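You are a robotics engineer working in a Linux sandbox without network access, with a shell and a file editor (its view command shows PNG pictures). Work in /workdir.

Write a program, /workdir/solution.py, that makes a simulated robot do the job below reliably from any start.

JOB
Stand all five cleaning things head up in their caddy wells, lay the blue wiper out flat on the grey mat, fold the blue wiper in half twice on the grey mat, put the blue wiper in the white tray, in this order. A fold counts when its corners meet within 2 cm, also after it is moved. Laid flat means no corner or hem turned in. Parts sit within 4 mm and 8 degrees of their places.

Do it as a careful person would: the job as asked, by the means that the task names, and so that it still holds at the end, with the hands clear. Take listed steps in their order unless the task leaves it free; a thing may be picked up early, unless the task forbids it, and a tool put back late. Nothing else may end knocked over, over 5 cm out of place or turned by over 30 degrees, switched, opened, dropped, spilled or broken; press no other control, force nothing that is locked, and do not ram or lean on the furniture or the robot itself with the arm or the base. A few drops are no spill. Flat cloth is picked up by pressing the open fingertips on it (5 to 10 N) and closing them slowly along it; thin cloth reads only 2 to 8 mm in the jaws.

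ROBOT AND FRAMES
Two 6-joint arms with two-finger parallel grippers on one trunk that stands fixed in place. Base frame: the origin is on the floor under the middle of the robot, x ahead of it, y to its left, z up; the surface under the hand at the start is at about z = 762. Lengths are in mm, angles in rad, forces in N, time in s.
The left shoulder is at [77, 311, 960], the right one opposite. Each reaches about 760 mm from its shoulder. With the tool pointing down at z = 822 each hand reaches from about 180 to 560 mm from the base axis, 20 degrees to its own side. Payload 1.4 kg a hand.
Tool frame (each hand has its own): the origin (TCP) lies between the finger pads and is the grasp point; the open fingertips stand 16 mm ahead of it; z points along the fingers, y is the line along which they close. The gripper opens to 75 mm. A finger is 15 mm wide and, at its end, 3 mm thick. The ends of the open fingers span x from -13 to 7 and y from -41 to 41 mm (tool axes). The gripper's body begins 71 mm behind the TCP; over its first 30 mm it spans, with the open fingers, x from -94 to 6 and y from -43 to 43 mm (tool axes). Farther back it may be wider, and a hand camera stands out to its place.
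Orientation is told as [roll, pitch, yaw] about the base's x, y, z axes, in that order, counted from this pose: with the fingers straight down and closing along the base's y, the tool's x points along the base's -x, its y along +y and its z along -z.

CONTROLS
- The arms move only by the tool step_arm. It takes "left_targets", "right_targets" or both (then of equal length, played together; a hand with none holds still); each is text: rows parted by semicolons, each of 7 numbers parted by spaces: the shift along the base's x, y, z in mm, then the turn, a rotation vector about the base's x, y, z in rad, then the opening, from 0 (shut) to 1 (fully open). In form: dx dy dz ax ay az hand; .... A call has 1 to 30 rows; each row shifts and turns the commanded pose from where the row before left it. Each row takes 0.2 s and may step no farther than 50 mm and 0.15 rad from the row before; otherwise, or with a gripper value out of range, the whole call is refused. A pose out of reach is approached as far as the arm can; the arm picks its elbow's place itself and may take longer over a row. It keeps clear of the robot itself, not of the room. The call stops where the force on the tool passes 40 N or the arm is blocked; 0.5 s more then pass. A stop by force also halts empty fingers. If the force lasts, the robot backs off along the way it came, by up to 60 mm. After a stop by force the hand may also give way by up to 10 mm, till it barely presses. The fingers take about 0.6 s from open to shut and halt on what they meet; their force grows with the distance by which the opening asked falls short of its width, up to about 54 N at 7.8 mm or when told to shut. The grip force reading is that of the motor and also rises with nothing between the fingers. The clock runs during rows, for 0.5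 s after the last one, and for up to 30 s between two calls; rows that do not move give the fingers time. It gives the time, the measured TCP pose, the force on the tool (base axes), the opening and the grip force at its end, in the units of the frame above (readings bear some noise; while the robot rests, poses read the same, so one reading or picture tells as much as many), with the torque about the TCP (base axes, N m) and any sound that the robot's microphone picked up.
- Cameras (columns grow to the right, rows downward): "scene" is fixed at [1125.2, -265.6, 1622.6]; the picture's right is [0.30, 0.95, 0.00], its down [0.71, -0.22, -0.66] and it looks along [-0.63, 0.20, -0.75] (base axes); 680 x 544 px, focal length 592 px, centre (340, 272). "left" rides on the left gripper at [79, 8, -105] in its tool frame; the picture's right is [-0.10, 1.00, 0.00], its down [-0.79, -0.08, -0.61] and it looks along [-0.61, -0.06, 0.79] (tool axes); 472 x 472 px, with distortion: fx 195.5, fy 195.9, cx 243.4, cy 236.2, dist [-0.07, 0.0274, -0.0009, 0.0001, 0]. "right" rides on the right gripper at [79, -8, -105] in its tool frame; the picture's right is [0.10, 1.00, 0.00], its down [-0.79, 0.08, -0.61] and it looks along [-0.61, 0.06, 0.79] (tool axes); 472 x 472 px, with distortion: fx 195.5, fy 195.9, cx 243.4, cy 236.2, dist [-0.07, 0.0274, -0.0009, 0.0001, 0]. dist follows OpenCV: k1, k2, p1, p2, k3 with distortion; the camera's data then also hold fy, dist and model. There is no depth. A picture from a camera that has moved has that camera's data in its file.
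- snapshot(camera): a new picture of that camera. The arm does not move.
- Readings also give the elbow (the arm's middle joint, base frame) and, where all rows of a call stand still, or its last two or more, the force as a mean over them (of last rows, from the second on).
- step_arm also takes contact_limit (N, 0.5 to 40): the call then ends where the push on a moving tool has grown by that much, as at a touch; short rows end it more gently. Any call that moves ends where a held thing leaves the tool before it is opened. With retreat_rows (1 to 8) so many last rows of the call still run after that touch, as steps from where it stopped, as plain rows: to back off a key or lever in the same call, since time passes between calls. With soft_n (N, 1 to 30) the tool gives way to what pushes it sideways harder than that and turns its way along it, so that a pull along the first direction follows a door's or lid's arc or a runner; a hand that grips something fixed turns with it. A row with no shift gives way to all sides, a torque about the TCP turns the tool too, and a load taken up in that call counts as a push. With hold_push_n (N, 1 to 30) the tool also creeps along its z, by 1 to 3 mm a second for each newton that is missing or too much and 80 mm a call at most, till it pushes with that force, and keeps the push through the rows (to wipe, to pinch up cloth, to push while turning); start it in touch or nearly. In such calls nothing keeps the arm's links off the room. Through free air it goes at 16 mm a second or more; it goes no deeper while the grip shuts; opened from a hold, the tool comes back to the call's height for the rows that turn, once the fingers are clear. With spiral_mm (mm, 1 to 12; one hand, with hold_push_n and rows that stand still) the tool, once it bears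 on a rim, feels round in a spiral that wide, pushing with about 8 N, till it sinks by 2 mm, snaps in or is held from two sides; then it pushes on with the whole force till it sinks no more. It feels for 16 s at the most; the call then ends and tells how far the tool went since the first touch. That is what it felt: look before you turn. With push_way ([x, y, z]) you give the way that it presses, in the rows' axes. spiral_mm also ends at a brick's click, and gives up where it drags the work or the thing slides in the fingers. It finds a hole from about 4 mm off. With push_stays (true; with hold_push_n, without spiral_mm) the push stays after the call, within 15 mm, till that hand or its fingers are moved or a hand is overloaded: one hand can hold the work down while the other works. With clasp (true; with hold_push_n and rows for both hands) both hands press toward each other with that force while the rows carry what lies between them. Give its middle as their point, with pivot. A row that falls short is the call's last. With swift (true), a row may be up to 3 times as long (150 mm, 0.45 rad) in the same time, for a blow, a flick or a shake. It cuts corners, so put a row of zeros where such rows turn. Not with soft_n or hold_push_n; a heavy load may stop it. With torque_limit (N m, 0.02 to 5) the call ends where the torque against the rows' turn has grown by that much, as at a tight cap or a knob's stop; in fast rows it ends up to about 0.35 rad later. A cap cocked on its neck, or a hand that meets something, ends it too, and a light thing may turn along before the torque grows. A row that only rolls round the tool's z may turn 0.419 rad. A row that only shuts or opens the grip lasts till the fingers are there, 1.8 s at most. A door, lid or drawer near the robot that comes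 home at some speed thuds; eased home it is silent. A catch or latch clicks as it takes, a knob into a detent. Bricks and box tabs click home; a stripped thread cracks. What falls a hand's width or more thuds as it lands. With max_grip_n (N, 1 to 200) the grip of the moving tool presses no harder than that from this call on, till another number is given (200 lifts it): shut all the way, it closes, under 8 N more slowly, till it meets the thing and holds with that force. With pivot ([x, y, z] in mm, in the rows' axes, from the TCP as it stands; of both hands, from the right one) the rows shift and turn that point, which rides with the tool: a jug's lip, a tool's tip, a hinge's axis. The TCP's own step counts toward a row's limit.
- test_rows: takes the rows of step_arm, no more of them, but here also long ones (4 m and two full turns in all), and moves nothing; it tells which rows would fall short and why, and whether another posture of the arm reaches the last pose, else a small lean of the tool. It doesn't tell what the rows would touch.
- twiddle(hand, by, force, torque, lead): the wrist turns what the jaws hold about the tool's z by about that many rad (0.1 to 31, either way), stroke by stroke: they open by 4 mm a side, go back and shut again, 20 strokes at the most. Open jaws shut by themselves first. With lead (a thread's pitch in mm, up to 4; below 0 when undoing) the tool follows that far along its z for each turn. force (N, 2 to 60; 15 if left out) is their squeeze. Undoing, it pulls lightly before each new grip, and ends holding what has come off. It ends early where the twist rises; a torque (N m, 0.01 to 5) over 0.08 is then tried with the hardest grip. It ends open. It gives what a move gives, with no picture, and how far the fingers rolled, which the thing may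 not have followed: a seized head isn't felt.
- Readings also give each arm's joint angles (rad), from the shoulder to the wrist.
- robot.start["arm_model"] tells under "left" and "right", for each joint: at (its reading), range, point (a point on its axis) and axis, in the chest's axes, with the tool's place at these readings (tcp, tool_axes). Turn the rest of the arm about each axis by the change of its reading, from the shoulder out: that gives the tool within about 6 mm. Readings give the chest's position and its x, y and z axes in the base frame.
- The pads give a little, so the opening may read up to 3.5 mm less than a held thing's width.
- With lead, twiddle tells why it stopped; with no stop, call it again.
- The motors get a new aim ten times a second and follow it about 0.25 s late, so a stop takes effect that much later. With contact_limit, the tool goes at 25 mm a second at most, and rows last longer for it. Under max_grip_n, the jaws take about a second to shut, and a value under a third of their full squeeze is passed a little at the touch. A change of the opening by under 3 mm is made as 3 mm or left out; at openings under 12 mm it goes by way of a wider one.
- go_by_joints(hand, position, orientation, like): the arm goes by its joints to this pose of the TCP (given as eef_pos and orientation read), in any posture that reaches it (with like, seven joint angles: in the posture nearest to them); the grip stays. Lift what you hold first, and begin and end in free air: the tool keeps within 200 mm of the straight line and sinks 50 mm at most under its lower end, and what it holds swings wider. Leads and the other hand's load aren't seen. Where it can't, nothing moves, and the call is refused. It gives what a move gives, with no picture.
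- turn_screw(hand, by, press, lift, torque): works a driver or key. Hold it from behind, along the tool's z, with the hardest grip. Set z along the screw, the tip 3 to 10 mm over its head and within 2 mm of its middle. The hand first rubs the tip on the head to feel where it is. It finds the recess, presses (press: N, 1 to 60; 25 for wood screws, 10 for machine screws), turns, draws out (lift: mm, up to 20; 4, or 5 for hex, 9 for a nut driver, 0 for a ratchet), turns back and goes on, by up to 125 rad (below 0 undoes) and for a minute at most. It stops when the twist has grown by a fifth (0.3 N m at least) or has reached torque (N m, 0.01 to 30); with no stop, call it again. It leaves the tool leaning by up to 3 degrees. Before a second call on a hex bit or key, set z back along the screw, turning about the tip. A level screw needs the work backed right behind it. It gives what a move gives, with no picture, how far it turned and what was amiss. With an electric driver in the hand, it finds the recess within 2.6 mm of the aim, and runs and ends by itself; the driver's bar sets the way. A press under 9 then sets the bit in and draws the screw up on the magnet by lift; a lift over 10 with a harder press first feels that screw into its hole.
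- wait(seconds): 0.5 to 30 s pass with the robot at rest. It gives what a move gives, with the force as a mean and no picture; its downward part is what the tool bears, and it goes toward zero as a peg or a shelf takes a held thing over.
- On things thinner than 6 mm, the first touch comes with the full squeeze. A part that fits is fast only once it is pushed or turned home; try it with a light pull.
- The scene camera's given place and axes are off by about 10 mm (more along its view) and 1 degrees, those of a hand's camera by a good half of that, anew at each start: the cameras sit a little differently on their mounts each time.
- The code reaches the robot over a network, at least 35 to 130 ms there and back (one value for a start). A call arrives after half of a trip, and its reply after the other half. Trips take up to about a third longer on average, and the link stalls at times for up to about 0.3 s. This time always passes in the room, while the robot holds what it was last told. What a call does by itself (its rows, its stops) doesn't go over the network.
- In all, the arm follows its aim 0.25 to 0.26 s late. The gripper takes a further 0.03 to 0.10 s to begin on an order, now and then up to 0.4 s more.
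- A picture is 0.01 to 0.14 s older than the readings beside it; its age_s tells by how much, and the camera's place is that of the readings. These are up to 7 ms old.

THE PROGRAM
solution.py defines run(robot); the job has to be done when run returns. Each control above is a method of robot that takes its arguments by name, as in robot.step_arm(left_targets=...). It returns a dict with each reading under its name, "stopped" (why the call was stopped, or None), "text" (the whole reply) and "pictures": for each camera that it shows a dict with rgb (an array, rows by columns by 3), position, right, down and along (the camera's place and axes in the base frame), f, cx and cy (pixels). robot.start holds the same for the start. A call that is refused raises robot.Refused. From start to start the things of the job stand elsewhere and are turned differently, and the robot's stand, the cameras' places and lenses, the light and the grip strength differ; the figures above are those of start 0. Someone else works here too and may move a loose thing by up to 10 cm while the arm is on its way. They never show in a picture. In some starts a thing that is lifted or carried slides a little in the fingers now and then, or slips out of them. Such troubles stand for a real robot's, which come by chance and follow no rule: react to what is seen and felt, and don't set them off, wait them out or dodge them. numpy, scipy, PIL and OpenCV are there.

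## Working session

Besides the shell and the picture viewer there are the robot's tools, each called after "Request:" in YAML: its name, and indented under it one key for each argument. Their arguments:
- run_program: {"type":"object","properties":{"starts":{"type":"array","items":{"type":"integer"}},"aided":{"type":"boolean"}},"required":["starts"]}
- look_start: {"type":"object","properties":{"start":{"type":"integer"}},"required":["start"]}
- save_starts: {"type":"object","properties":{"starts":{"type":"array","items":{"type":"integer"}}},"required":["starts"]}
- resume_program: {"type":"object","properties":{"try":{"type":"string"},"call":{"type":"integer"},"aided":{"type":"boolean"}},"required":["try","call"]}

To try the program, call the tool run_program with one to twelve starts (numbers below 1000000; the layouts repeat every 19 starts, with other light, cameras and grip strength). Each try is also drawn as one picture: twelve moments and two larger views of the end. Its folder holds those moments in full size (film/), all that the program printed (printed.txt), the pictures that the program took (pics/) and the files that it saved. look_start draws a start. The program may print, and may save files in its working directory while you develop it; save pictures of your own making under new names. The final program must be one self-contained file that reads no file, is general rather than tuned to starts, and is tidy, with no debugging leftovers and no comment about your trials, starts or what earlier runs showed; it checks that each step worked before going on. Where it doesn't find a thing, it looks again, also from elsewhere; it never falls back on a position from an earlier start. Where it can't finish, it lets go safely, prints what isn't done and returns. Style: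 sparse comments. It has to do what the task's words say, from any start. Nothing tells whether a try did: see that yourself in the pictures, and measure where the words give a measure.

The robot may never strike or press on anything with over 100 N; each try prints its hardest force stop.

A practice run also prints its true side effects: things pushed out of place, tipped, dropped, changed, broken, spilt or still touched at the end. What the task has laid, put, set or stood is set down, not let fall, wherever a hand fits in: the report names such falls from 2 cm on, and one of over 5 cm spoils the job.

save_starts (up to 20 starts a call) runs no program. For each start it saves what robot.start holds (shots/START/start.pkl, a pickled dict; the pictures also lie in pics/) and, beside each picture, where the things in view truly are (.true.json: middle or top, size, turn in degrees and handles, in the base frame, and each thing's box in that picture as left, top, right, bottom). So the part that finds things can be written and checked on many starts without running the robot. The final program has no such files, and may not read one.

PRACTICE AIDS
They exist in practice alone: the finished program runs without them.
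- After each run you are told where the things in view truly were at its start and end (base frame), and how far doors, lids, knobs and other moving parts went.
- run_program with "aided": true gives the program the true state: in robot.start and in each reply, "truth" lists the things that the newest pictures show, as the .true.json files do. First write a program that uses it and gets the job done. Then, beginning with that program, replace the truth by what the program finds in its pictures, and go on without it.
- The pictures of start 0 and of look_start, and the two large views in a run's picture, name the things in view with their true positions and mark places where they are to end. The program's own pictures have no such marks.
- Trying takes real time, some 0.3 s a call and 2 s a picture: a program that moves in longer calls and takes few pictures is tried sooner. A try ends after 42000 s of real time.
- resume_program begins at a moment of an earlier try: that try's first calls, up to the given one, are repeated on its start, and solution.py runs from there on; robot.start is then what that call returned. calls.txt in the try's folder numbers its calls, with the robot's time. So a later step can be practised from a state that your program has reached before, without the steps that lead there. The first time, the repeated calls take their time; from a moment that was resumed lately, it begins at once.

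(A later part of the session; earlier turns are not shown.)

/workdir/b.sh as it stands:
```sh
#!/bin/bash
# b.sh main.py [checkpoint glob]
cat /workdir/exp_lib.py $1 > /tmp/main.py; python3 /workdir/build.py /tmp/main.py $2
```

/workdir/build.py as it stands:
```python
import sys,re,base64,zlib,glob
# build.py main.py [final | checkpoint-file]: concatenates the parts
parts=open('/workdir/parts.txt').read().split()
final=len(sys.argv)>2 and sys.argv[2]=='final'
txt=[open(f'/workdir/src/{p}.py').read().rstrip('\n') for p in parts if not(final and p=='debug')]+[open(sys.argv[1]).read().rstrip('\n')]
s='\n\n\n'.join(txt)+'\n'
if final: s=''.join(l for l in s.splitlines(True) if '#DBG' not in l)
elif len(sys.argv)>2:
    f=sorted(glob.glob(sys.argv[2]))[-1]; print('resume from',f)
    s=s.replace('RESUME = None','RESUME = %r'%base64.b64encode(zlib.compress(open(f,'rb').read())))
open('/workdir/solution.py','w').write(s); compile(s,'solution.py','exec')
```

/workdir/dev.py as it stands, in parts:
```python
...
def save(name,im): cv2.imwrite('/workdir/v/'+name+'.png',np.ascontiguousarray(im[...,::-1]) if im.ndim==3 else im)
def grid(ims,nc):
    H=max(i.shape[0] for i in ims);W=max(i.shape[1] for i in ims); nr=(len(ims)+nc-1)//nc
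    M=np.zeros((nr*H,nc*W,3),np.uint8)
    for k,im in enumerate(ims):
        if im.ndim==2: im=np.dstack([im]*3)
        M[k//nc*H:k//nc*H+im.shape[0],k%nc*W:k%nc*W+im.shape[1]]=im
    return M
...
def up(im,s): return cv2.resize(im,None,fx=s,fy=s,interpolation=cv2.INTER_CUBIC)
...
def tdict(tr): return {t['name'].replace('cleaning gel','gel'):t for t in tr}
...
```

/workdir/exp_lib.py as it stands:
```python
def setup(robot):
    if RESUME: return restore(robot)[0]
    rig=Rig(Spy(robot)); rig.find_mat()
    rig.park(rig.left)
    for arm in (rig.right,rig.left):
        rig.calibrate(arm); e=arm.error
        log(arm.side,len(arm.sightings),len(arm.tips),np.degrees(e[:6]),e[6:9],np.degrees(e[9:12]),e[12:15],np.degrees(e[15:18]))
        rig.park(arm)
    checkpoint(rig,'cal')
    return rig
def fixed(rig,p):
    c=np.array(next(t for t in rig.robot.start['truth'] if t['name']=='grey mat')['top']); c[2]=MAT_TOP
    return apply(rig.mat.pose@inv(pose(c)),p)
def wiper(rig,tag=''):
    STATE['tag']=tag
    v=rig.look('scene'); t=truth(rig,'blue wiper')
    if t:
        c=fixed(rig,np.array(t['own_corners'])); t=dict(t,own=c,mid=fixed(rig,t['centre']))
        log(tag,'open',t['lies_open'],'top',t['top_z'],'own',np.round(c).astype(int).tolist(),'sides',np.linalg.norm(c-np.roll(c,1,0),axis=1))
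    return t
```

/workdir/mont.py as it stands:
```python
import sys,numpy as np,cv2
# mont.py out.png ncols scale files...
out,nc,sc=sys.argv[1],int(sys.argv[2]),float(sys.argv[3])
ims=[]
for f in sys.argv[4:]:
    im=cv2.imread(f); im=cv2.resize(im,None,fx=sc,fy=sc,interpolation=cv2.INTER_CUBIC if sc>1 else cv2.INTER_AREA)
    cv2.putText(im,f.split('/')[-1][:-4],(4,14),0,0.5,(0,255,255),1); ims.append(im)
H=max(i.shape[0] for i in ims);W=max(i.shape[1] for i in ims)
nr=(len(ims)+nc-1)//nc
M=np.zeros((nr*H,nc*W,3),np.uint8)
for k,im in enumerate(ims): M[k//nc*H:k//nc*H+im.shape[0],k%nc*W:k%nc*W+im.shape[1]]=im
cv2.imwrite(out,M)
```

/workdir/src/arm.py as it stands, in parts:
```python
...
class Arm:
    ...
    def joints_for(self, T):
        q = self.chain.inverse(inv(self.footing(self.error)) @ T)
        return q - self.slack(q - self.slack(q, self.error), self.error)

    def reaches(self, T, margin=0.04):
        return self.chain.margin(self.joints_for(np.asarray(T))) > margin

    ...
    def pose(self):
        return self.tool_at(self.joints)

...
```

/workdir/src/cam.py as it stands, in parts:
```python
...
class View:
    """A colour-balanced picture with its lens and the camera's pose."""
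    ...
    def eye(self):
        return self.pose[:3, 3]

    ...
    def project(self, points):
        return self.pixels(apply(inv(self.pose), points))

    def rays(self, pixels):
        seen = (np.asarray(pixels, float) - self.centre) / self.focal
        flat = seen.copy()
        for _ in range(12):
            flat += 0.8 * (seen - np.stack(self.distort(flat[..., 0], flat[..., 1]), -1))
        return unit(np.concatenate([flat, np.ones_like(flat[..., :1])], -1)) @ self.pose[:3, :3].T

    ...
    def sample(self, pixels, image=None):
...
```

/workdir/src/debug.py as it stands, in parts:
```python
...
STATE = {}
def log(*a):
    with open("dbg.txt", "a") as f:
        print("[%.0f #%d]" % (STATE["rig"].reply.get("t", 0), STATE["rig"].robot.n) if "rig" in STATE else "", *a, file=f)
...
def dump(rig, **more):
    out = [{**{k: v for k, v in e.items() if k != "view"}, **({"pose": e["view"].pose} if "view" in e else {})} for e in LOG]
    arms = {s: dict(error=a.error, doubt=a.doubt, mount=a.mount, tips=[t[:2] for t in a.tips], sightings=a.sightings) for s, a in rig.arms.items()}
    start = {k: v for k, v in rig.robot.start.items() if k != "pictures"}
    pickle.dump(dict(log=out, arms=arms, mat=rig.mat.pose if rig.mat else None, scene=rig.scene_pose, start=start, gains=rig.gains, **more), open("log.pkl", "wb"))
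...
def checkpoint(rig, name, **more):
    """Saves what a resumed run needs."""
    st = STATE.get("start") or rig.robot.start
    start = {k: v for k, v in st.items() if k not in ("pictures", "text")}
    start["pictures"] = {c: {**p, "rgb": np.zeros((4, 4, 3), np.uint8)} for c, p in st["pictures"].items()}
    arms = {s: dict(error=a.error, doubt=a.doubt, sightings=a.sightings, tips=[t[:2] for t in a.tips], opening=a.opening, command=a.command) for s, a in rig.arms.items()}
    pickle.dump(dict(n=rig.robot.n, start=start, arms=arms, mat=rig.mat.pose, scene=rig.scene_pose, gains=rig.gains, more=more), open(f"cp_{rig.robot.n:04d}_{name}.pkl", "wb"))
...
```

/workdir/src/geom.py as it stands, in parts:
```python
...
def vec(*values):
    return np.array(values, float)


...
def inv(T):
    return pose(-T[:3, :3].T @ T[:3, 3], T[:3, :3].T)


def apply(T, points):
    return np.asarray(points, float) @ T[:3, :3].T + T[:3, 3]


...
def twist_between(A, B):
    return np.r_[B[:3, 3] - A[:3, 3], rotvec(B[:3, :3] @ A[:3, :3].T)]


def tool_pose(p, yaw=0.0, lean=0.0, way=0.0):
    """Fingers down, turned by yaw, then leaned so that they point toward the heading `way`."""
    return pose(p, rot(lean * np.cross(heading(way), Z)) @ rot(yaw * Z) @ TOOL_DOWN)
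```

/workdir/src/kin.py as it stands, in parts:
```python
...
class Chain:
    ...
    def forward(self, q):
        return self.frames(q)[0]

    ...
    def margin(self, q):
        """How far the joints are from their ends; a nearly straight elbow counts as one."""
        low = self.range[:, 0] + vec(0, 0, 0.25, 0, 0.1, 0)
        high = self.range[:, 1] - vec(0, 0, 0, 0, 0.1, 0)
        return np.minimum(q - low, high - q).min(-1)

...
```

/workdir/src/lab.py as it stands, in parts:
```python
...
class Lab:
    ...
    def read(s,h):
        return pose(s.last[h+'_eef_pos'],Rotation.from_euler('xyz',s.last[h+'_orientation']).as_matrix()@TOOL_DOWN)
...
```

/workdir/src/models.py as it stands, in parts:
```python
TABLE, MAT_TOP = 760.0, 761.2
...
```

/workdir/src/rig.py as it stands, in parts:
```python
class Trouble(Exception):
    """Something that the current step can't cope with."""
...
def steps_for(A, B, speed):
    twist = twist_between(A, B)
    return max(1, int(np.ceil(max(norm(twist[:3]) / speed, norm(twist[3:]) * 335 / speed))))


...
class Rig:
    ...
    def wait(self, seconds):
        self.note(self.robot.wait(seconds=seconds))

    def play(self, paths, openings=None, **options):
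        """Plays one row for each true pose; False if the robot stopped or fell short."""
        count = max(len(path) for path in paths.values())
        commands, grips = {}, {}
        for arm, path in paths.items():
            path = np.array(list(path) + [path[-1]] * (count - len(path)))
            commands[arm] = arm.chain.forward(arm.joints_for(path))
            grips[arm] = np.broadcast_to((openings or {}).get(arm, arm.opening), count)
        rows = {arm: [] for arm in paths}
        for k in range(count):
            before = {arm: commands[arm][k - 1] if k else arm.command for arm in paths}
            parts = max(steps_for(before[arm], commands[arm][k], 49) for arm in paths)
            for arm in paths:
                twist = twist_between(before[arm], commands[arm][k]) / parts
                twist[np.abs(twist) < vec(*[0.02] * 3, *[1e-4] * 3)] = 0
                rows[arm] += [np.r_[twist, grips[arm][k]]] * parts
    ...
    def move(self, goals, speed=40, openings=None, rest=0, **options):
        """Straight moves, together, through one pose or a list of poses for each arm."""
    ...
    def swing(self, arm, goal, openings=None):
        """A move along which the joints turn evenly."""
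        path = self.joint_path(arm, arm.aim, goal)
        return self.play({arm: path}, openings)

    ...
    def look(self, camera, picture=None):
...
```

```bash
cd /workdir && for s in 0 1 5; do cat runs/008_start$s/dbg.txt | grep -v register | tail -n +3| cut -c1-200; done;  python3 mont.py v/a.png 4 0.75 $(ls runs/008_start0/pics/*.png | tail -11)
```

```text
[72 #48]  open 0.27 top 828.0 own [[296, -278, 769], [355, -397, 761], [375, -401, 761], [389, -214, 763]] sides [112.5 132.6  20.4 186.6]
[72 #48] corner 3 [ 383.7 -235.9  762. ] 1.3484194781416878
[77 #51] near [ 385.3 -235.4  770.7] [ 0.4 -0.1  0.7]
[78 #52] pressed [ 386.  -235.4  762.8] [-0.8  0.   6.1] 
[86 #54] shut [ 389.3 -237.4  763.1] [-1.5  0.9  8.7] 8.5 12.1
[88 #56] lift [ 383.9 -239.1  787.7] [-0.3  0.8 -0.8] 1.5 47.6
[90 #59] lifted open 0.28 top 974.0 own [[315, -277, 761], [353, -398, 761], [498, -328, 761], [393, -219, 974]] sides [233.9 126.5 161.5 261.3]
[90 #59] reach True
[94 #62] high open 0.18 top 1123.0 own [[554, -9, 852], [533, -123, 763], [518, 16, 859], [533, -32, 1123]] sides [272.7 145.5 169.5 268.7]
[94 #62] tip [ 528.1  -34.6 1105. ] [255.6 353.2 251.4  19. ]
[96 #64] a open 0.17 top 1247.0 own [[556, 93, 968], [615, 14, 856], [511, 79, 993], [548, 54, 1244]] sides [278.9 149.2 184.2 255. ]
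[100 #66] lay open 0.18 top 984.0 own [[528, 29, 767], [544, -8, 762], [500, 59, 763], [507, 8, 984]] sides [219.   40.6  80.2 226.9]
[102 #68] lay open 0.24 top 875.0 own [[524, 31, 769], [544, -8, 762], [499, 57, 763], [437, -66, 875]] sides [168.5  44.4  79.1 177.9]
[104 #70] lay open 0.32 top 804.0 own [[519, 12, 775], [543, -9, 763], [532, 36, 763], [376, -132, 784]] sides [203.1  34.1  46.3 230.2]
[110 #74] laid open 0.32 top 803.0 own [[519, 12, 775], [543, -9, 763], [533, 36, 763], [377, -154, 771]] sides [218.4  34.1  46.1 245.8]
[70 #48]  open 0.23 top 826.0 own [[263, -371, 762], [283, -484, 772], [311, -501, 761], [356, -336, 761]] sides [ 99.7 115.6  34.1 170.5]
[70 #48] corner 3 [ 346.5 -356.   762. ] 1.1018254622058454
[75 #51] near [ 348.2 -355.1  770.3] [0.4 0.2 1.1]
[76 #52] pressed [ 348.5 -355.6  761.5] [-1.7  0.8  6.1] 
[79 #54] shut [ 357.9 -360.1  761.1] [0.  0.4 7.2] 8.9 33.4
[81 #56] lift [ 344.6 -357.6  787.6] [ 0.8  1.3 -0.6] 1.9 50.5
[82 #59] lifted open 0.23 top 979.0 own [[274, -364, 761], [282, -484, 772], [430, -442, 761], [354, -341, 964]] sides [219.5 120.9 153.8 239. ]
[82 #59] reach True
[87 #62] high open 0.16 top 1121.0 own [[534, -83, 848], [588, -141, 763], [550, 7, 877], [525, -81, 1121]] sides [273.2 116.7 191.  260.5]
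[87 #62] tip [ 512.2  -86.5 1107.5] [260.4 357.  251.6  19.4]
[88 #64] a open 0.21 top 1080.0 own [[592, 54, 816], [582, -124, 764], [567, 134, 837], [569, 29, 1080]] sides [266.1 185.6 268.8 264.7]
[91 #66] lay open 0.23 top 971.0 own [[523, 22, 769], [581, -123, 764], [496, 24, 763], [497, -40, 971]] sides [213.1 157.  170.  217.6]
[93 #68] lay open 0.3 top 870.0 own [[519, 21, 771], [574, -127, 765], [496, 22, 763], [426, -114, 867]] sides [189.7 157.8 168.2 185. ]
[95 #70] lay open 0.36 top 795.0 own [[474, -28, 770], [495, -175, 764], [459, 8, 763], [357, -183, 770]] sides [194.  148.9 186.9 217. ]
[100 #74] laid open 0.38 top 794.0 own [[469, -31, 770], [495, -175, 765], [455, 5, 763], [315, -201, 763]] sides [229.  146.8 184.8 249.1]
[70 #48]  open 0.26 top 821.0 own [[351, -236, 763], [376, -369, 776], [423, -371, 782], [453, -204, 761]] sides [106.6 135.8  47.4 170.2]
[70 #48] corner 3 [ 443.7 -224.3  762. ] 1.1241144507827263
[74 #51] near [ 442.8 -224.7  770. ] [-1.  -0.9  0.5]
[76 #52] pressed [ 443.5 -224.5  760.7] [-1.   1.   3.8] 
[79 #54] shut [ 447.7 -226.5  760.3] [-0.5 -0.7  8.5] 1.9 58.0
[80 #56] lift [ 440.  -227.2  782.5] [ 2.   0.8 -0.4] 1.9 58.5
[82 #59] lifted open 0.26 top 976.0 own [[389, -219, 761], [361, -376, 761], [491, -183, 763], [450, -198, 943]] sides [193.  159.7 232.4 185.2]
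[82 #59] reach True
[86 #62] high open 0.15 top 1127.0 own [[573, -1, 863], [566, -53, 766], [556, 67, 903], [596, 35, 1109]] sides [249.7 110.3 182.3 212.3]
[86 #62] tip [ 570.7   14.3 1100.1] [237.7 340.9 204.6  34.1]
[91 #63] stopped None ['row 19 (row 19: joint 4 at its end (1 is at the shoulder); short by 5.0 mm and 0.017 rad)']
[91 #64] a open 0.16 top 1407.0 own [[205, -204, 1195], [212, -238, 1107], [86, -247, 1218], [54, -289, 1407]] sides [274.1  94.6 168.1 196.4]
[93 #65] stopped None ["row 5 (row 5: the arm can't take that pose from this posture; short by 7.0 mm and 0.017 rad)"]
[93 #66] lay open 0.13 top 1369.0 own [[218, -194, 1128], [230, -234, 1044], [98, -241, 1173], [93, -252, 1369]] sides [277.4  93.8 184.7 196.4]
[95 #67] stopped None ['row 8 (row 8: joint 2 at its end (1 is at the shoulder); short by 8.0 mm and 0.035 rad)']
[95 #68] lay open 0.13 top 1304.0 own [[216, -177, 1032], [245, -227, 950], [119, -217, 1100], [149, -220, 1304]] sides [283.3 100.3 196.2 206.2]
[97 #69] stopped None ['row 6 (row 6: joint 2, 3 at its end (1 is at the shoulder); short by 14.0 mm and 0.052 rad)']
[97 #70] lay open 0.14 top 1237.0 own [[218, -183, 953], [281, -215, 872], [140, -227, 1038], [204, -204, 1237]] sides [285.1 107.5 218.1 210.2]
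[104 #74] laid open 0.41 top 34.0 own [[265, -328, 12], [532, -256, 2], [451, -171, 15], [200, -214, 7]] sides [130.8 277.4 118.1 254.6]
```

View /workdir/v/a.png

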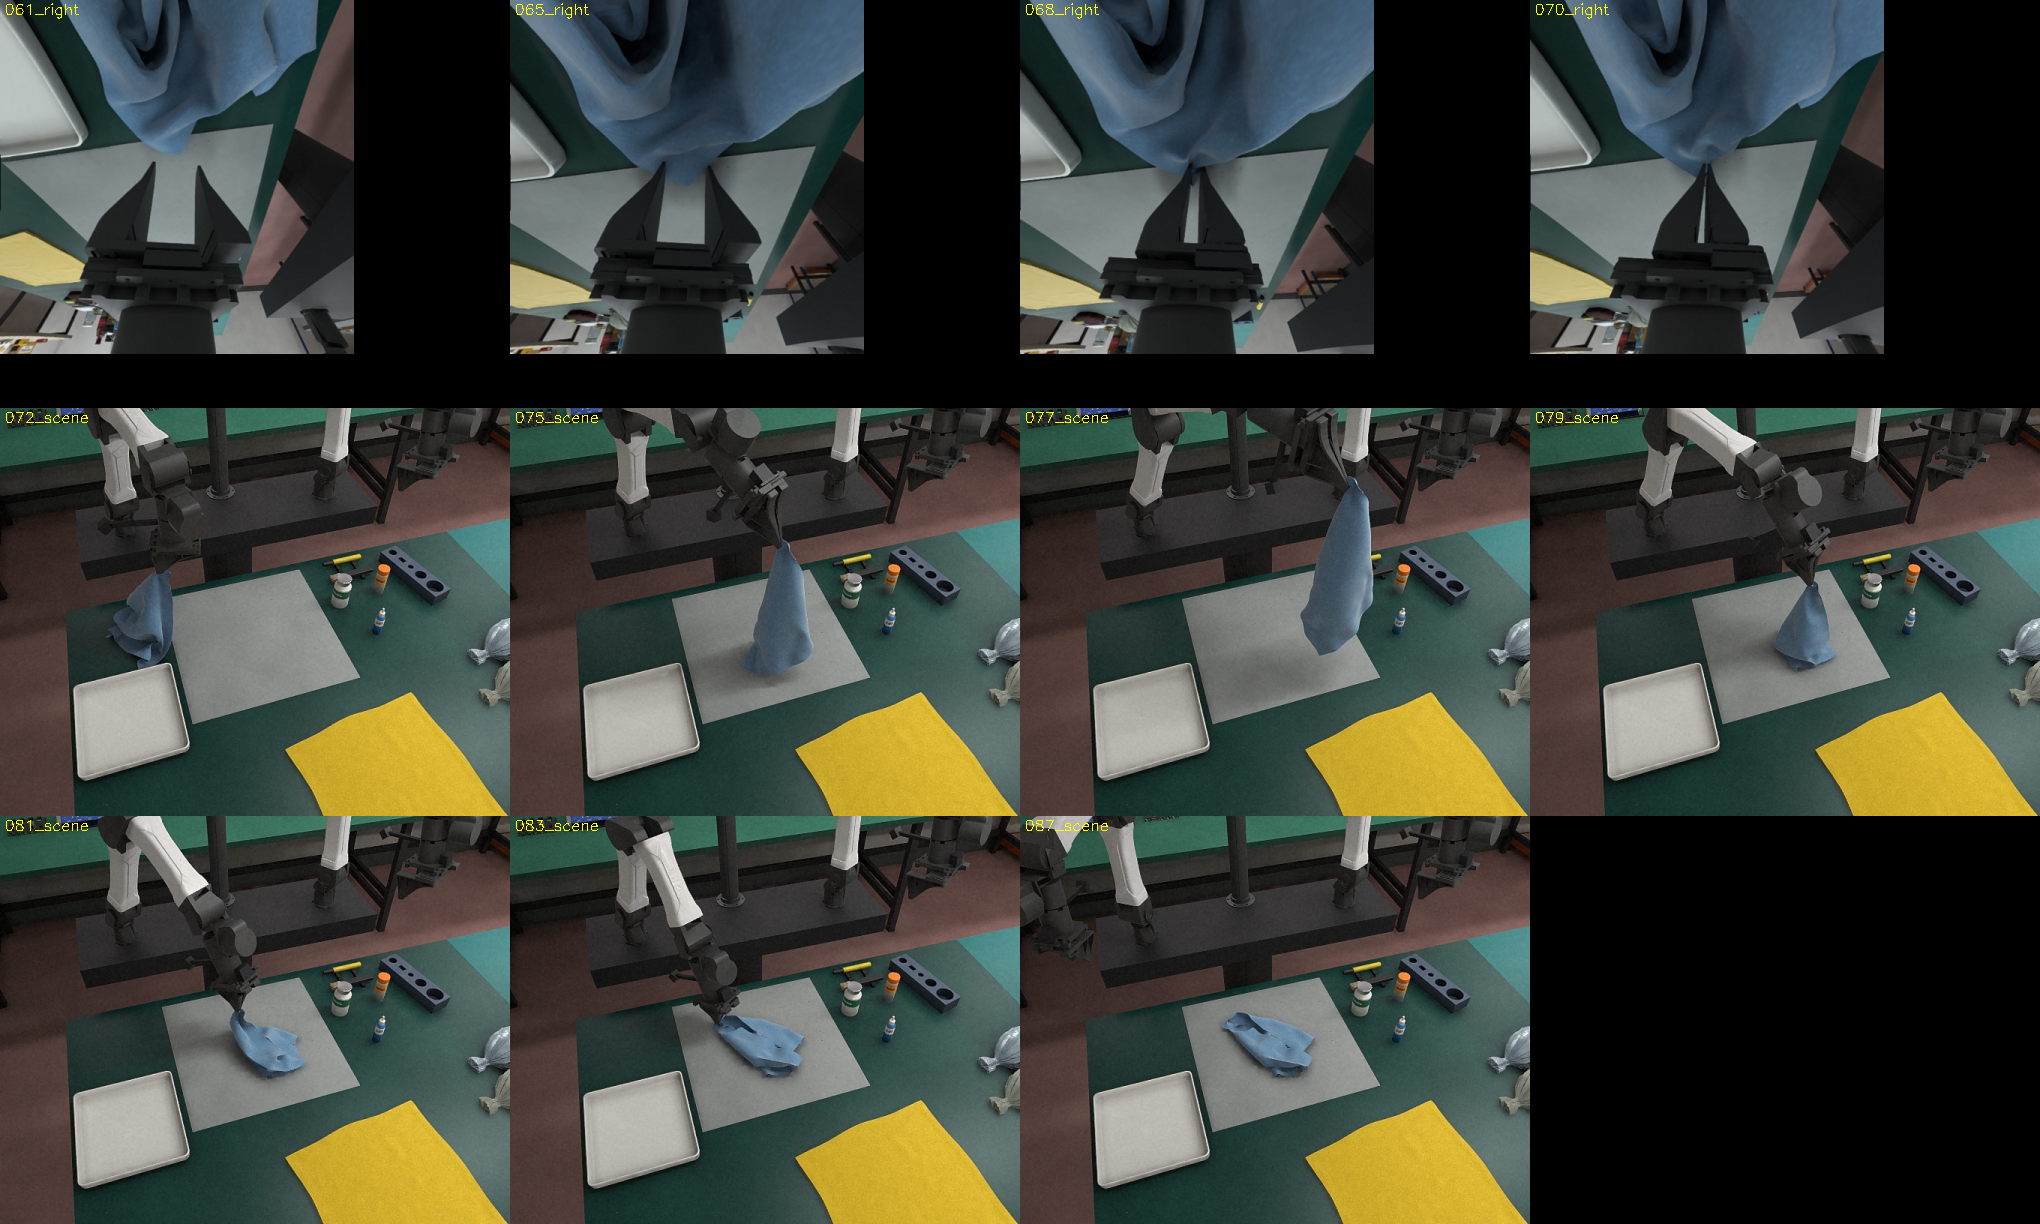

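```bash
cd /workdir && python3 - <<'EOF'
s=open('src/rig.py').read()
s=s.replace("""            commands[arm] = arm.chain.forward(arm.joints_for(path))
""","""            joints = arm.joints_for(path)
            if (arm.chain.margin(joints) < min(-0.03, arm.chain.margin(arm.joints) - 0.03)).any():
                raise Trouble(f"a move lies beyond the {arm.side} arm's reach")
            commands[arm] = arm.chain.forward(joints)
""")
open('src/rig.py','w').write(s)
EOF
cat > exp_h.py <<'EOF'
def tr(rig,goals):
    k={}
    n=max(steps_for(a.aim,g,20) for a,g in goals.items())
    for a,g in goals.items():
        tw=twist_between(a.command,a.chain.forward(a.joints_for(g)))/n
        k[a.side+'_targets']=';'.join([' '.join('%.4f'%v for v in (*tw,a.opening))]*n)
    r=rig.robot.test_rows(**k); log('test',n,r['text'][:420].replace('\n',' | '))
def run(robot):
    rig=setup(robot); R,L=rig.right,rig.left
    m=rig.mat.pose[:3,3]
    STATE['tag']='bg'; rig.look('scene')
    p=vec(430,-120,800)
    rig.swing(R,tool_pose(p+100*Z,0.45))
    tr(rig,{R:tool_pose((150,-120,830),0.45)})
    tr(rig,{R:tool_pose((430,-120,700),0.45)})
    tr(rig,{R:tool_pose((400,-10,900),0.45),L:tool_pose((400,10,900),-0.45)})
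    rig.swing(L,tool_pose((430,130,860),-1.57,0.9,-1.57))
    for op in (1.0,0.0):
        for yaw in np.array([-1.5,-0.75,0,0.78,1.57,2.35])*(1 if op else 1):
            g=tool_pose(p,yaw)
            if not R.reaches(g): log('no',yaw); continue
            rig.move({R:g},openings={R:op}); rig.wait(0.5)
            STATE['tag']='h'; rig.look('scene'); rig.look('left')
    rig.look('right')
    dump(rig)
EOF
./b.sh exp_h.py 'runs/008_start0/cp_*cal.pkl'
```

```text
resume from runs/008_start0/cp_0047_cal.pkl
```

Request:
resume_program:
  try: "008_start0"
  call: 47
  aided: true

```text
start 0: the program crashed; ended at 102 s after 30 calls; force stops 0; side effects: none; picture: runs/009_start0/film.png
truly, at the start (base frame, mm): cleaning caddy middle [390.0, 441.0, 778.0], turned -166.0 degrees; alcohol dispenser middle [415.0, 206.0, 806.0], turned 11.0 degrees; swab tube middle [405.0, 326.0, 803.0], turned 45.0 degrees; flux pen middle [266.0, 281.0, 767.0], turned 1.0 degrees; board brush middle [335.0, 279.0, 776.0], turned 3.0 degrees; cleaning gel bottle middle [536.0, 252.0, 804.0], turned 68.0 degrees; blue wiper middle [356.0, -339.0, 783.0], its own corners [[290.0, -286.0, 769.0], [348.0, -405.0, 761.0], [368.0, -409.0, 761.0], [383.0, -223.0, 763.0]], 27% lying open; grey mat top [455.0, -50.0, 762.0], turned -90.0 degrees; wiper tray top [600.0, -375.0, 764.0], turned -90.0 degrees; white tray middle [600.0, -375.0, 772.0], turned -90.0 degrees
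truly, at the end (base frame, mm): cleaning caddy middle [390.0, 441.0, 778.0], turned -166.0 degrees; alcohol dispenser middle [415.0, 206.0, 806.0], turned 11.0 degrees; swab tube middle [405.0, 326.0, 803.0], turned 45.0 degrees; flux pen middle [266.0, 281.0, 767.0], turned 1.0 degrees; board brush middle [335.0, 279.0, 776.0], turned 3.0 degrees; cleaning gel bottle middle [536.0, 252.0, 804.0], turned 68.0 degrees; blue wiper middle [356.0, -339.0, 783.0], its own corners [[290.0, -286.0, 769.0], [348.0, -405.0, 761.0], [368.0, -409.0, 761.0], [383.0, -223.0, 763.0]], 27% lying open; grey mat top [455.0, -50.0, 762.0], turned -90.0 degrees; wiper tray top [600.0, -375.0, 764.0], turned -90.0 degrees; white tray middle [600.0, -375.0, 772.0], turned -90.0 degrees
Traceback (most recent call last):
  File "solution.py", line 892, in run
    rig.move({R:g},openings={R:op}); rig.wait(0.5)
    ~~~~~~~~^^^^^^^^^^^^^^^^^^^^^^^
  File "solution.py", line 743, in move
    return self.play({arm: path + path[-1:] * rest for arm, path in paths.items()}, openings, **options)
           ~~~~~~~~~^^^^^^^^^^^^^^^^^^^^^^^^^^^^^^^^^^^^^^^^^^^^^^^^^^^^^^^^^^^^^^^^^^^^^^^^^^^^^^^^^^^^
  File "solution.py", line 708, in play
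    raise Trouble(f"a move lies beyond the {arm.side} arm's reach")
<run_path>.Trouble: a move lies beyond the right arm's reach
```

```bash
cd /workdir && cat runs/009_start0/dbg.txt | cut -c1-500; head -3 runs/009_start0/calls.txt; sed -i 's/rig.move({R:g},openings={R:op})/rig.swing(R,g,{R:op})/' exp_h.py; ./b.sh exp_h.py 'runs/008_start0/cp_*cal.pkl'
```

```text
[75 #50] test 15 right hand would fall short: row 13, 14, 15 (row 13: the arm would meet the robot's body; short by 12.0 mm and 0.0 rad; no clear posture reaches the last pose from here)
[75 #51] test 10 every row is in reach
[75 #52] test 24 every row is in reach
1 0.3 s snapshot
2 0.7 s snapshot
3 2.3 s step_arm
resume from runs/008_start0/cp_0047_cal.pkl
```

Request:
resume_program:
  try: "008_start0"
  call: 47
  aided: true

```text
start 0: the program ran to its end; ended at 126 s after 56 calls; force stops 0; side effects: none; picture: runs/010_start0/film.png
truly, at the start (base frame, mm): cleaning caddy middle [390.0, 441.0, 778.0], turned -166.0 degrees; alcohol dispenser middle [415.0, 206.0, 806.0], turned 11.0 degrees; swab tube middle [405.0, 326.0, 803.0], turned 45.0 degrees; flux pen middle [266.0, 281.0, 767.0], turned 1.0 degrees; board brush middle [335.0, 279.0, 776.0], turned 3.0 degrees; cleaning gel bottle middle [536.0, 252.0, 804.0], turned 68.0 degrees; blue wiper middle [356.0, -339.0, 783.0], its own corners [[290.0, -286.0, 769.0], [348.0, -405.0, 761.0], [368.0, -409.0, 761.0], [383.0, -223.0, 763.0]], 27% lying open; grey mat top [455.0, -50.0, 762.0], turned -90.0 degrees; wiper tray top [600.0, -375.0, 764.0], turned -90.0 degrees; white tray middle [600.0, -375.0, 772.0], turned -90.0 degrees
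truly, at the end (base frame, mm): cleaning caddy middle [390.0, 441.0, 778.0], turned -166.0 degrees; alcohol dispenser middle [415.0, 206.0, 806.0], turned 11.0 degrees; swab tube middle [405.0, 326.0, 803.0], turned 45.0 degrees; flux pen middle [266.0, 281.0, 767.0], turned 1.0 degrees; board brush middle [335.0, 279.0, 776.0], turned 3.0 degrees; cleaning gel bottle middle [536.0, 252.0, 804.0], turned 68.0 degrees; blue wiper middle [356.0, -339.0, 783.0], its own corners [[290.0, -286.0, 769.0], [348.0, -405.0, 761.0], [368.0, -409.0, 761.0], [383.0, -223.0, 763.0]], 27% lying open; grey mat top [455.0, -50.0, 762.0], turned -90.0 degrees; wiper tray top [600.0, -375.0, 764.0], turned -90.0 degrees; white tray middle [600.0, -375.0, 772.0], turned -90.0 degrees
```

```bash
cd /workdir && cat >> dev.py <<'EOF'
def load_run(d):
    D=pickle.load(open(d+'/log.pkl','rb'))
    files={}
    for f in sorted(glob.glob(d+'/pics/*.png')):
        b=os.path.basename(f)
        if not b.startswith('000'): files.setdefault(b[4:-4],[]).append(f)
    cnt={}
    for e in D['log']:
        cnt[e['cam']]=cnt.get(e['cam'],0)+1
    idx={c:len(files[c])-cnt[c] for c in cnt}
    for e in D['log']:
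        e['file']=files[e['cam']][idx[e['cam']]]; idx[e['cam']]+=1
    return D
def view_of(e):
    v=View({**e['lens'],'rgb':cv2.imread(e['file'])[...,::-1]},e['gain']); v.pose=e['pose']; v.name=e['cam']; return v
def lines(im,px,col,s=1,closed=False,w=1):
    cv2.polylines(im,[np.round(((np.asarray(px)+.5)*s-.5)*16).astype(np.int32)],closed,col,w,cv2.LINE_AA,4)
def text(im,t,p=(3,14),col=(255,255,0),sc=0.45):
    cv2.putText(im,str(t),(int(p[0]),int(p[1])),cv2.FONT_HERSHEY_SIMPLEX,sc,col,1,cv2.LINE_AA)
EOF
cat > an11.py <<'EOF'
exec(open('dev.py').read())
D=load_run('runs/010_start0')
ims=[]
def box(lo,hi): return np.array([[x,y,z] for x in (lo[0],hi[0]) for y in (lo[1],hi[1]) for z in (lo[2],hi[2])],float)
for e in D['log']:
    if e['cam']!='left': continue
    v=view_of(e); T=e['tools']['right']
    # resample on the tool's plane that faces the camera
    loc=apply(inv(T),v.eye); print(np.round(loc),e['gaps']['right'])
    ax=1 if abs(loc[0]+25)>abs(loc[1]) else 0
    a=np.arange(-130,130,0.6); b=np.arange(-190,30,0.6)
    A,B=np.meshgrid(a,b); P=np.zeros(A.shape+(3,)); P[...,ax]=A; P[...,2]=B
    im=np.clip(v.sample(v.project(apply(T,P)))*1.6,0,255).astype(np.uint8)
    for g in range(-120,130,20): im[::4,int((g+130)/0.6)]=(255,255,0) if g else (255,0,0)
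    for g in range(-180,30,20): im[int((g+190)/0.6),::4]=(255,255,0) if g else (255,0,0)
    text(im,'xy'[ax]+str(np.round(loc)),col=(255,0,255))
    ims.append(im)
save('a',grid(ims,4))
EOF
python3 an11.py
```

```text
[377.  33. -72.] 75.1
[259. 278. -67.] 75.1
[ -1. 380. -68.] 75.1
[-268.  268.  -70.] 75.1
[-380.    0.  -73.] 75.1
[-270. -267.  -72.] 75.1
[376.  34. -72.] 0.0
[259. 277. -68.] 0.0
[  0. 379. -68.] 0.0
[-267.  271.  -69.] 0.0
[-380.    0.  -73.] 0.0
[-269. -268.  -74.] 0.0
```

View /workdir/v/a.png

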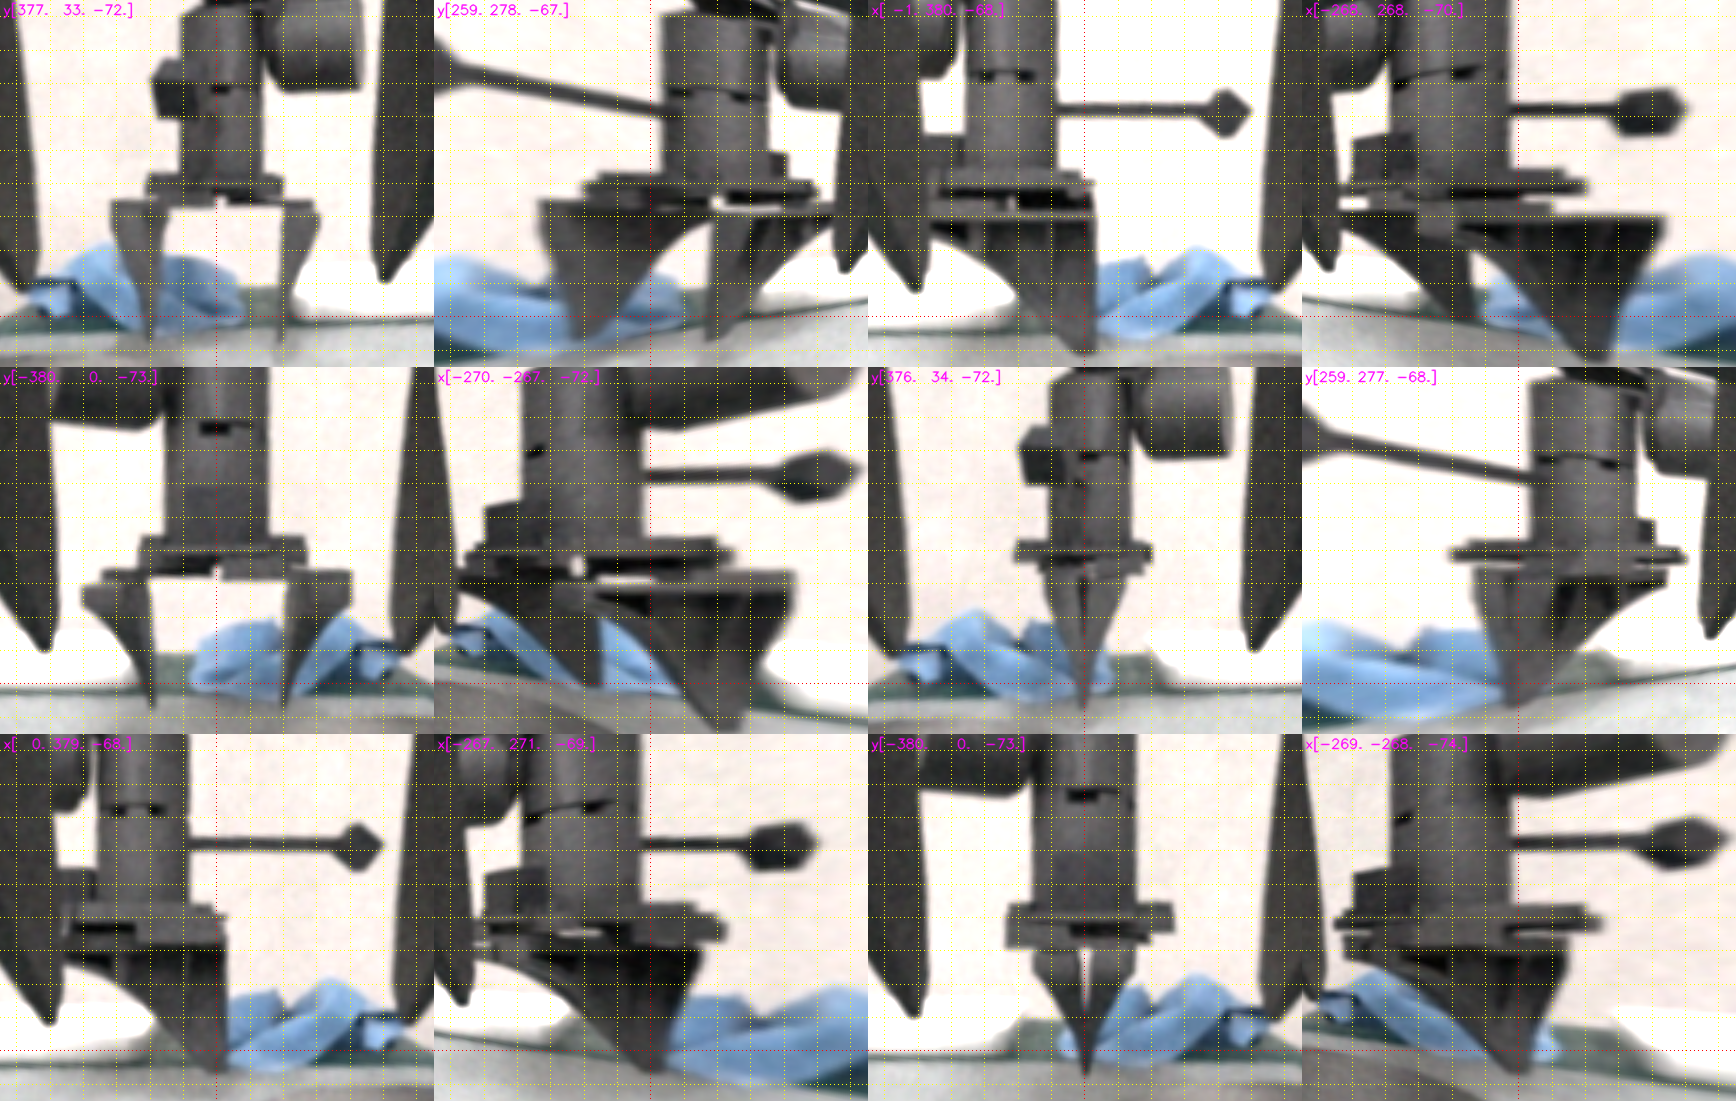

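```bash
cd /workdir && cat > an12.py <<'EOF'
exec(open('dev.py').read())
ims=[]
def box(lo,hi):
    c=np.array([[x,y,z] for x in (lo[0],hi[0]) for y in (lo[1],hi[1]) for z in (lo[2],hi[2])],float)
    return [(c[i],c[j]) for i in range(8) for j in range(i) if (c[i]!=c[j]).sum()==1]
for d in ('runs/008_start0','runs/008_start1','runs/008_start5','runs/007_start13'):
    D=load_run(d); e=[e for e in D['log'] if e['cam']=='scene'][2]
    T=tdict(D['start']['truth']); c=np.array(T['grey mat']['top']); c[2]=MAT_TOP
    v=view_of(e); v.pose=pose(c)@inv(D['mat'])@v.pose; print(v.eye)
    im=up(np.clip(v.image*1.8,0,255).astype(np.uint8),1.4)
    for a,b in box((-90,-380,833),(110,380,893))+box((-60,-60,600),(60,60,833)): lines(im,v.project(np.array([a,b])),(255,0,0),1.4)
    ims.append(im[:450])
save('a',grid(ims,2))
print(D['start']['arm_model']['left']['point'], D['start']['arm_model']['left']['range'])
EOF
python3 an12.py
```

```text
[1126.88 -267.5  1635.41]
[ 847.96 -819.68 1504.41]
[1288.54 -254.07 1455.66]
[1175.53 -178.14 1689.44]
[[60.0, 300.0, -40.9], [76.6, 311.1, 0.0], [76.6, 311.1, 0.0], [95.4, 323.6, 263.0], [305.1, 463.6, 270.3], [338.7, 486.0, 196.7], [305.8, 464.7, 161.0]] [[-2.58309, 3.01942], [-1.53589, 2.05949], [0.0, 0.0], [0.03491, 3.05433], [-1.53589, 1.53589], [0.03491, 3.10669], [-2.05949, 2.05949]]
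```

View /workdir/v/a.png

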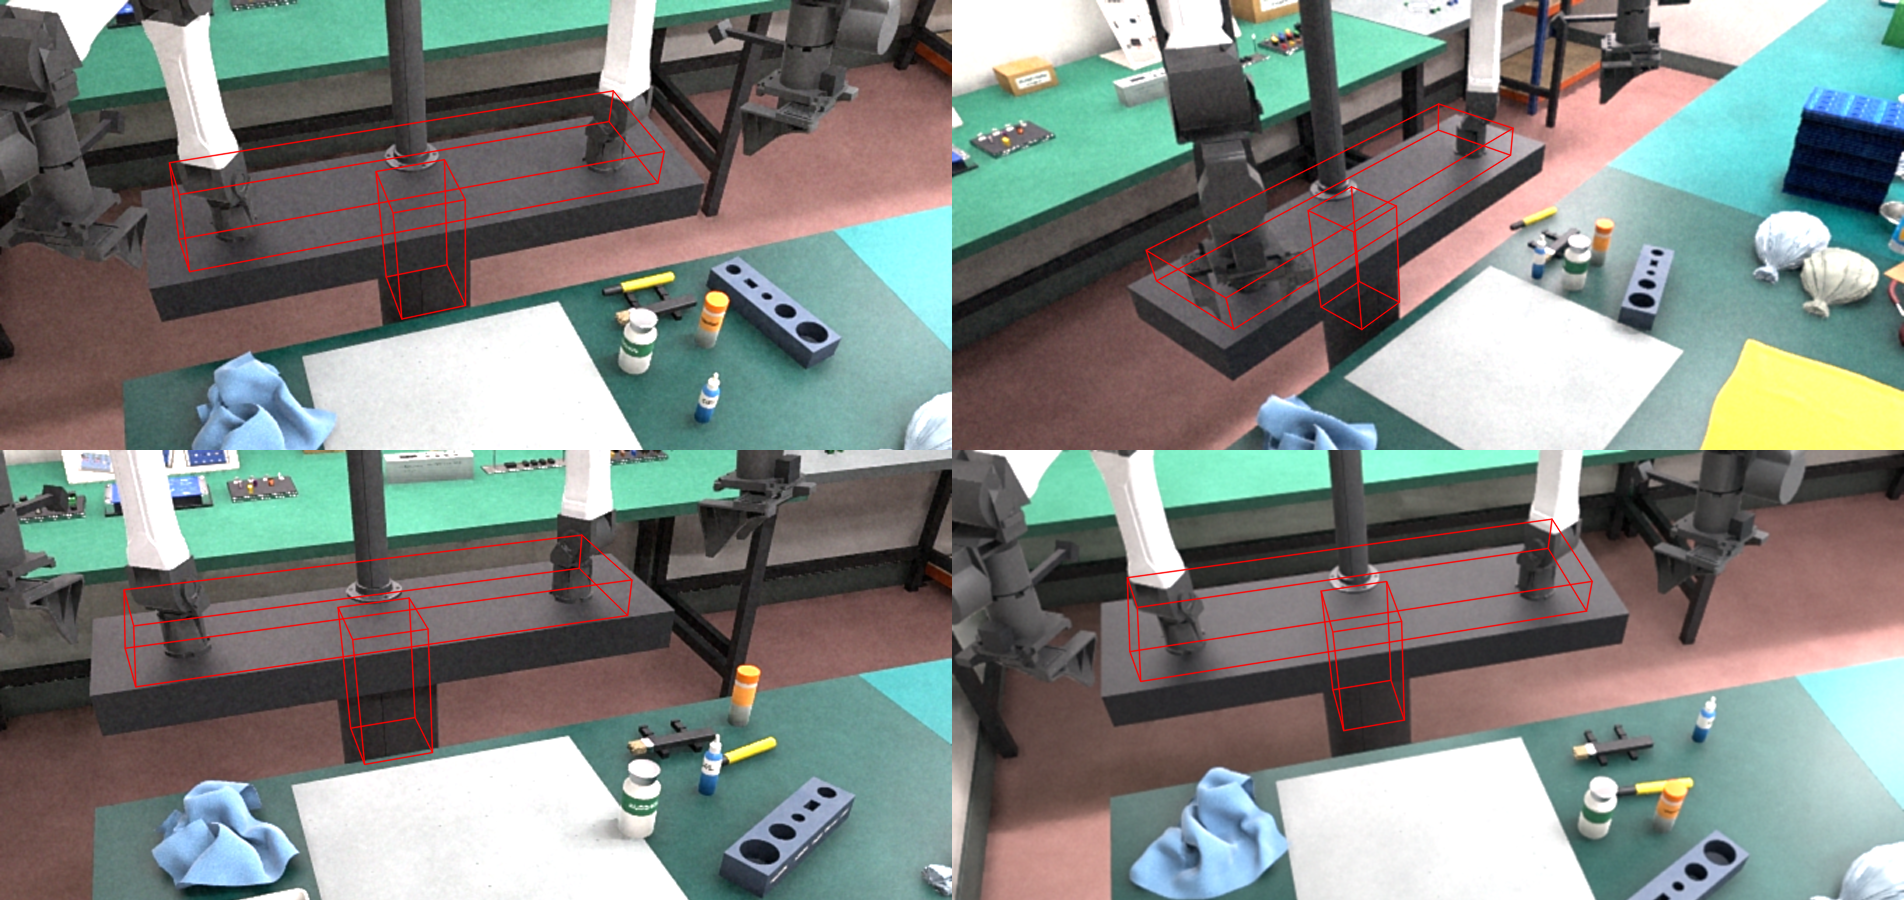

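```bash
cd /workdir && cat > an12.py <<'EOF'
exec(open('dev.py').read())
P={'ftr':[(152,288),(270,345),(92,245),(151,247)],'ftl':[(703,183),(591,142),(672,163),(676,163)],'fbr':[(160,320),(281,378),(103,285),(159,277)]}
vs=[]
for d in ('runs/008_start0','runs/008_start1','runs/008_start5','runs/007_start13'):
    D=load_run(d); e=[e for e in D['log'] if e['cam']=='scene'][2]
    T=tdict(D['start']['truth']); c=np.array(T['grey mat']['top']); c[2]=MAT_TOP
    v=view_of(e); v.pose=pose(c)@inv(D['mat'])@v.pose; vs.append(v)
for k,px in P.items():
    A=np.zeros((3,3));b=np.zeros(3)
    for v,p in zip(vs,px):
        r=v.rays(np.array(p)/1.4); M=np.eye(3)-np.outer(r,r); A+=M;b+=M@v.eye
    x=np.linalg.solve(A,b); print(k,x,[np.round(v.project(x)-np.array(p)/1.4,1) for v,p in zip(vs,px)])
EOF
python3 an12.py
```

```text
ftr [ 156.33 -430.68  854.06] [array([-0.7, -0.6]), array([1., 2.]), array([ 0.3, -0.2]), array([ 0.2, -1.3])]
ftl [157.81 434.24 852.61] [array([-0.3, -0.1]), array([0.1, 1.1]), array([ 0.6, -1.1]), array([-0.1, -0.2])]
fbr [ 165.26 -433.63  797.95] [array([0.2, 0.4]), array([0.3, 1. ]), array([-1.3, -0.8]), array([ 1. , -0.8])]
```

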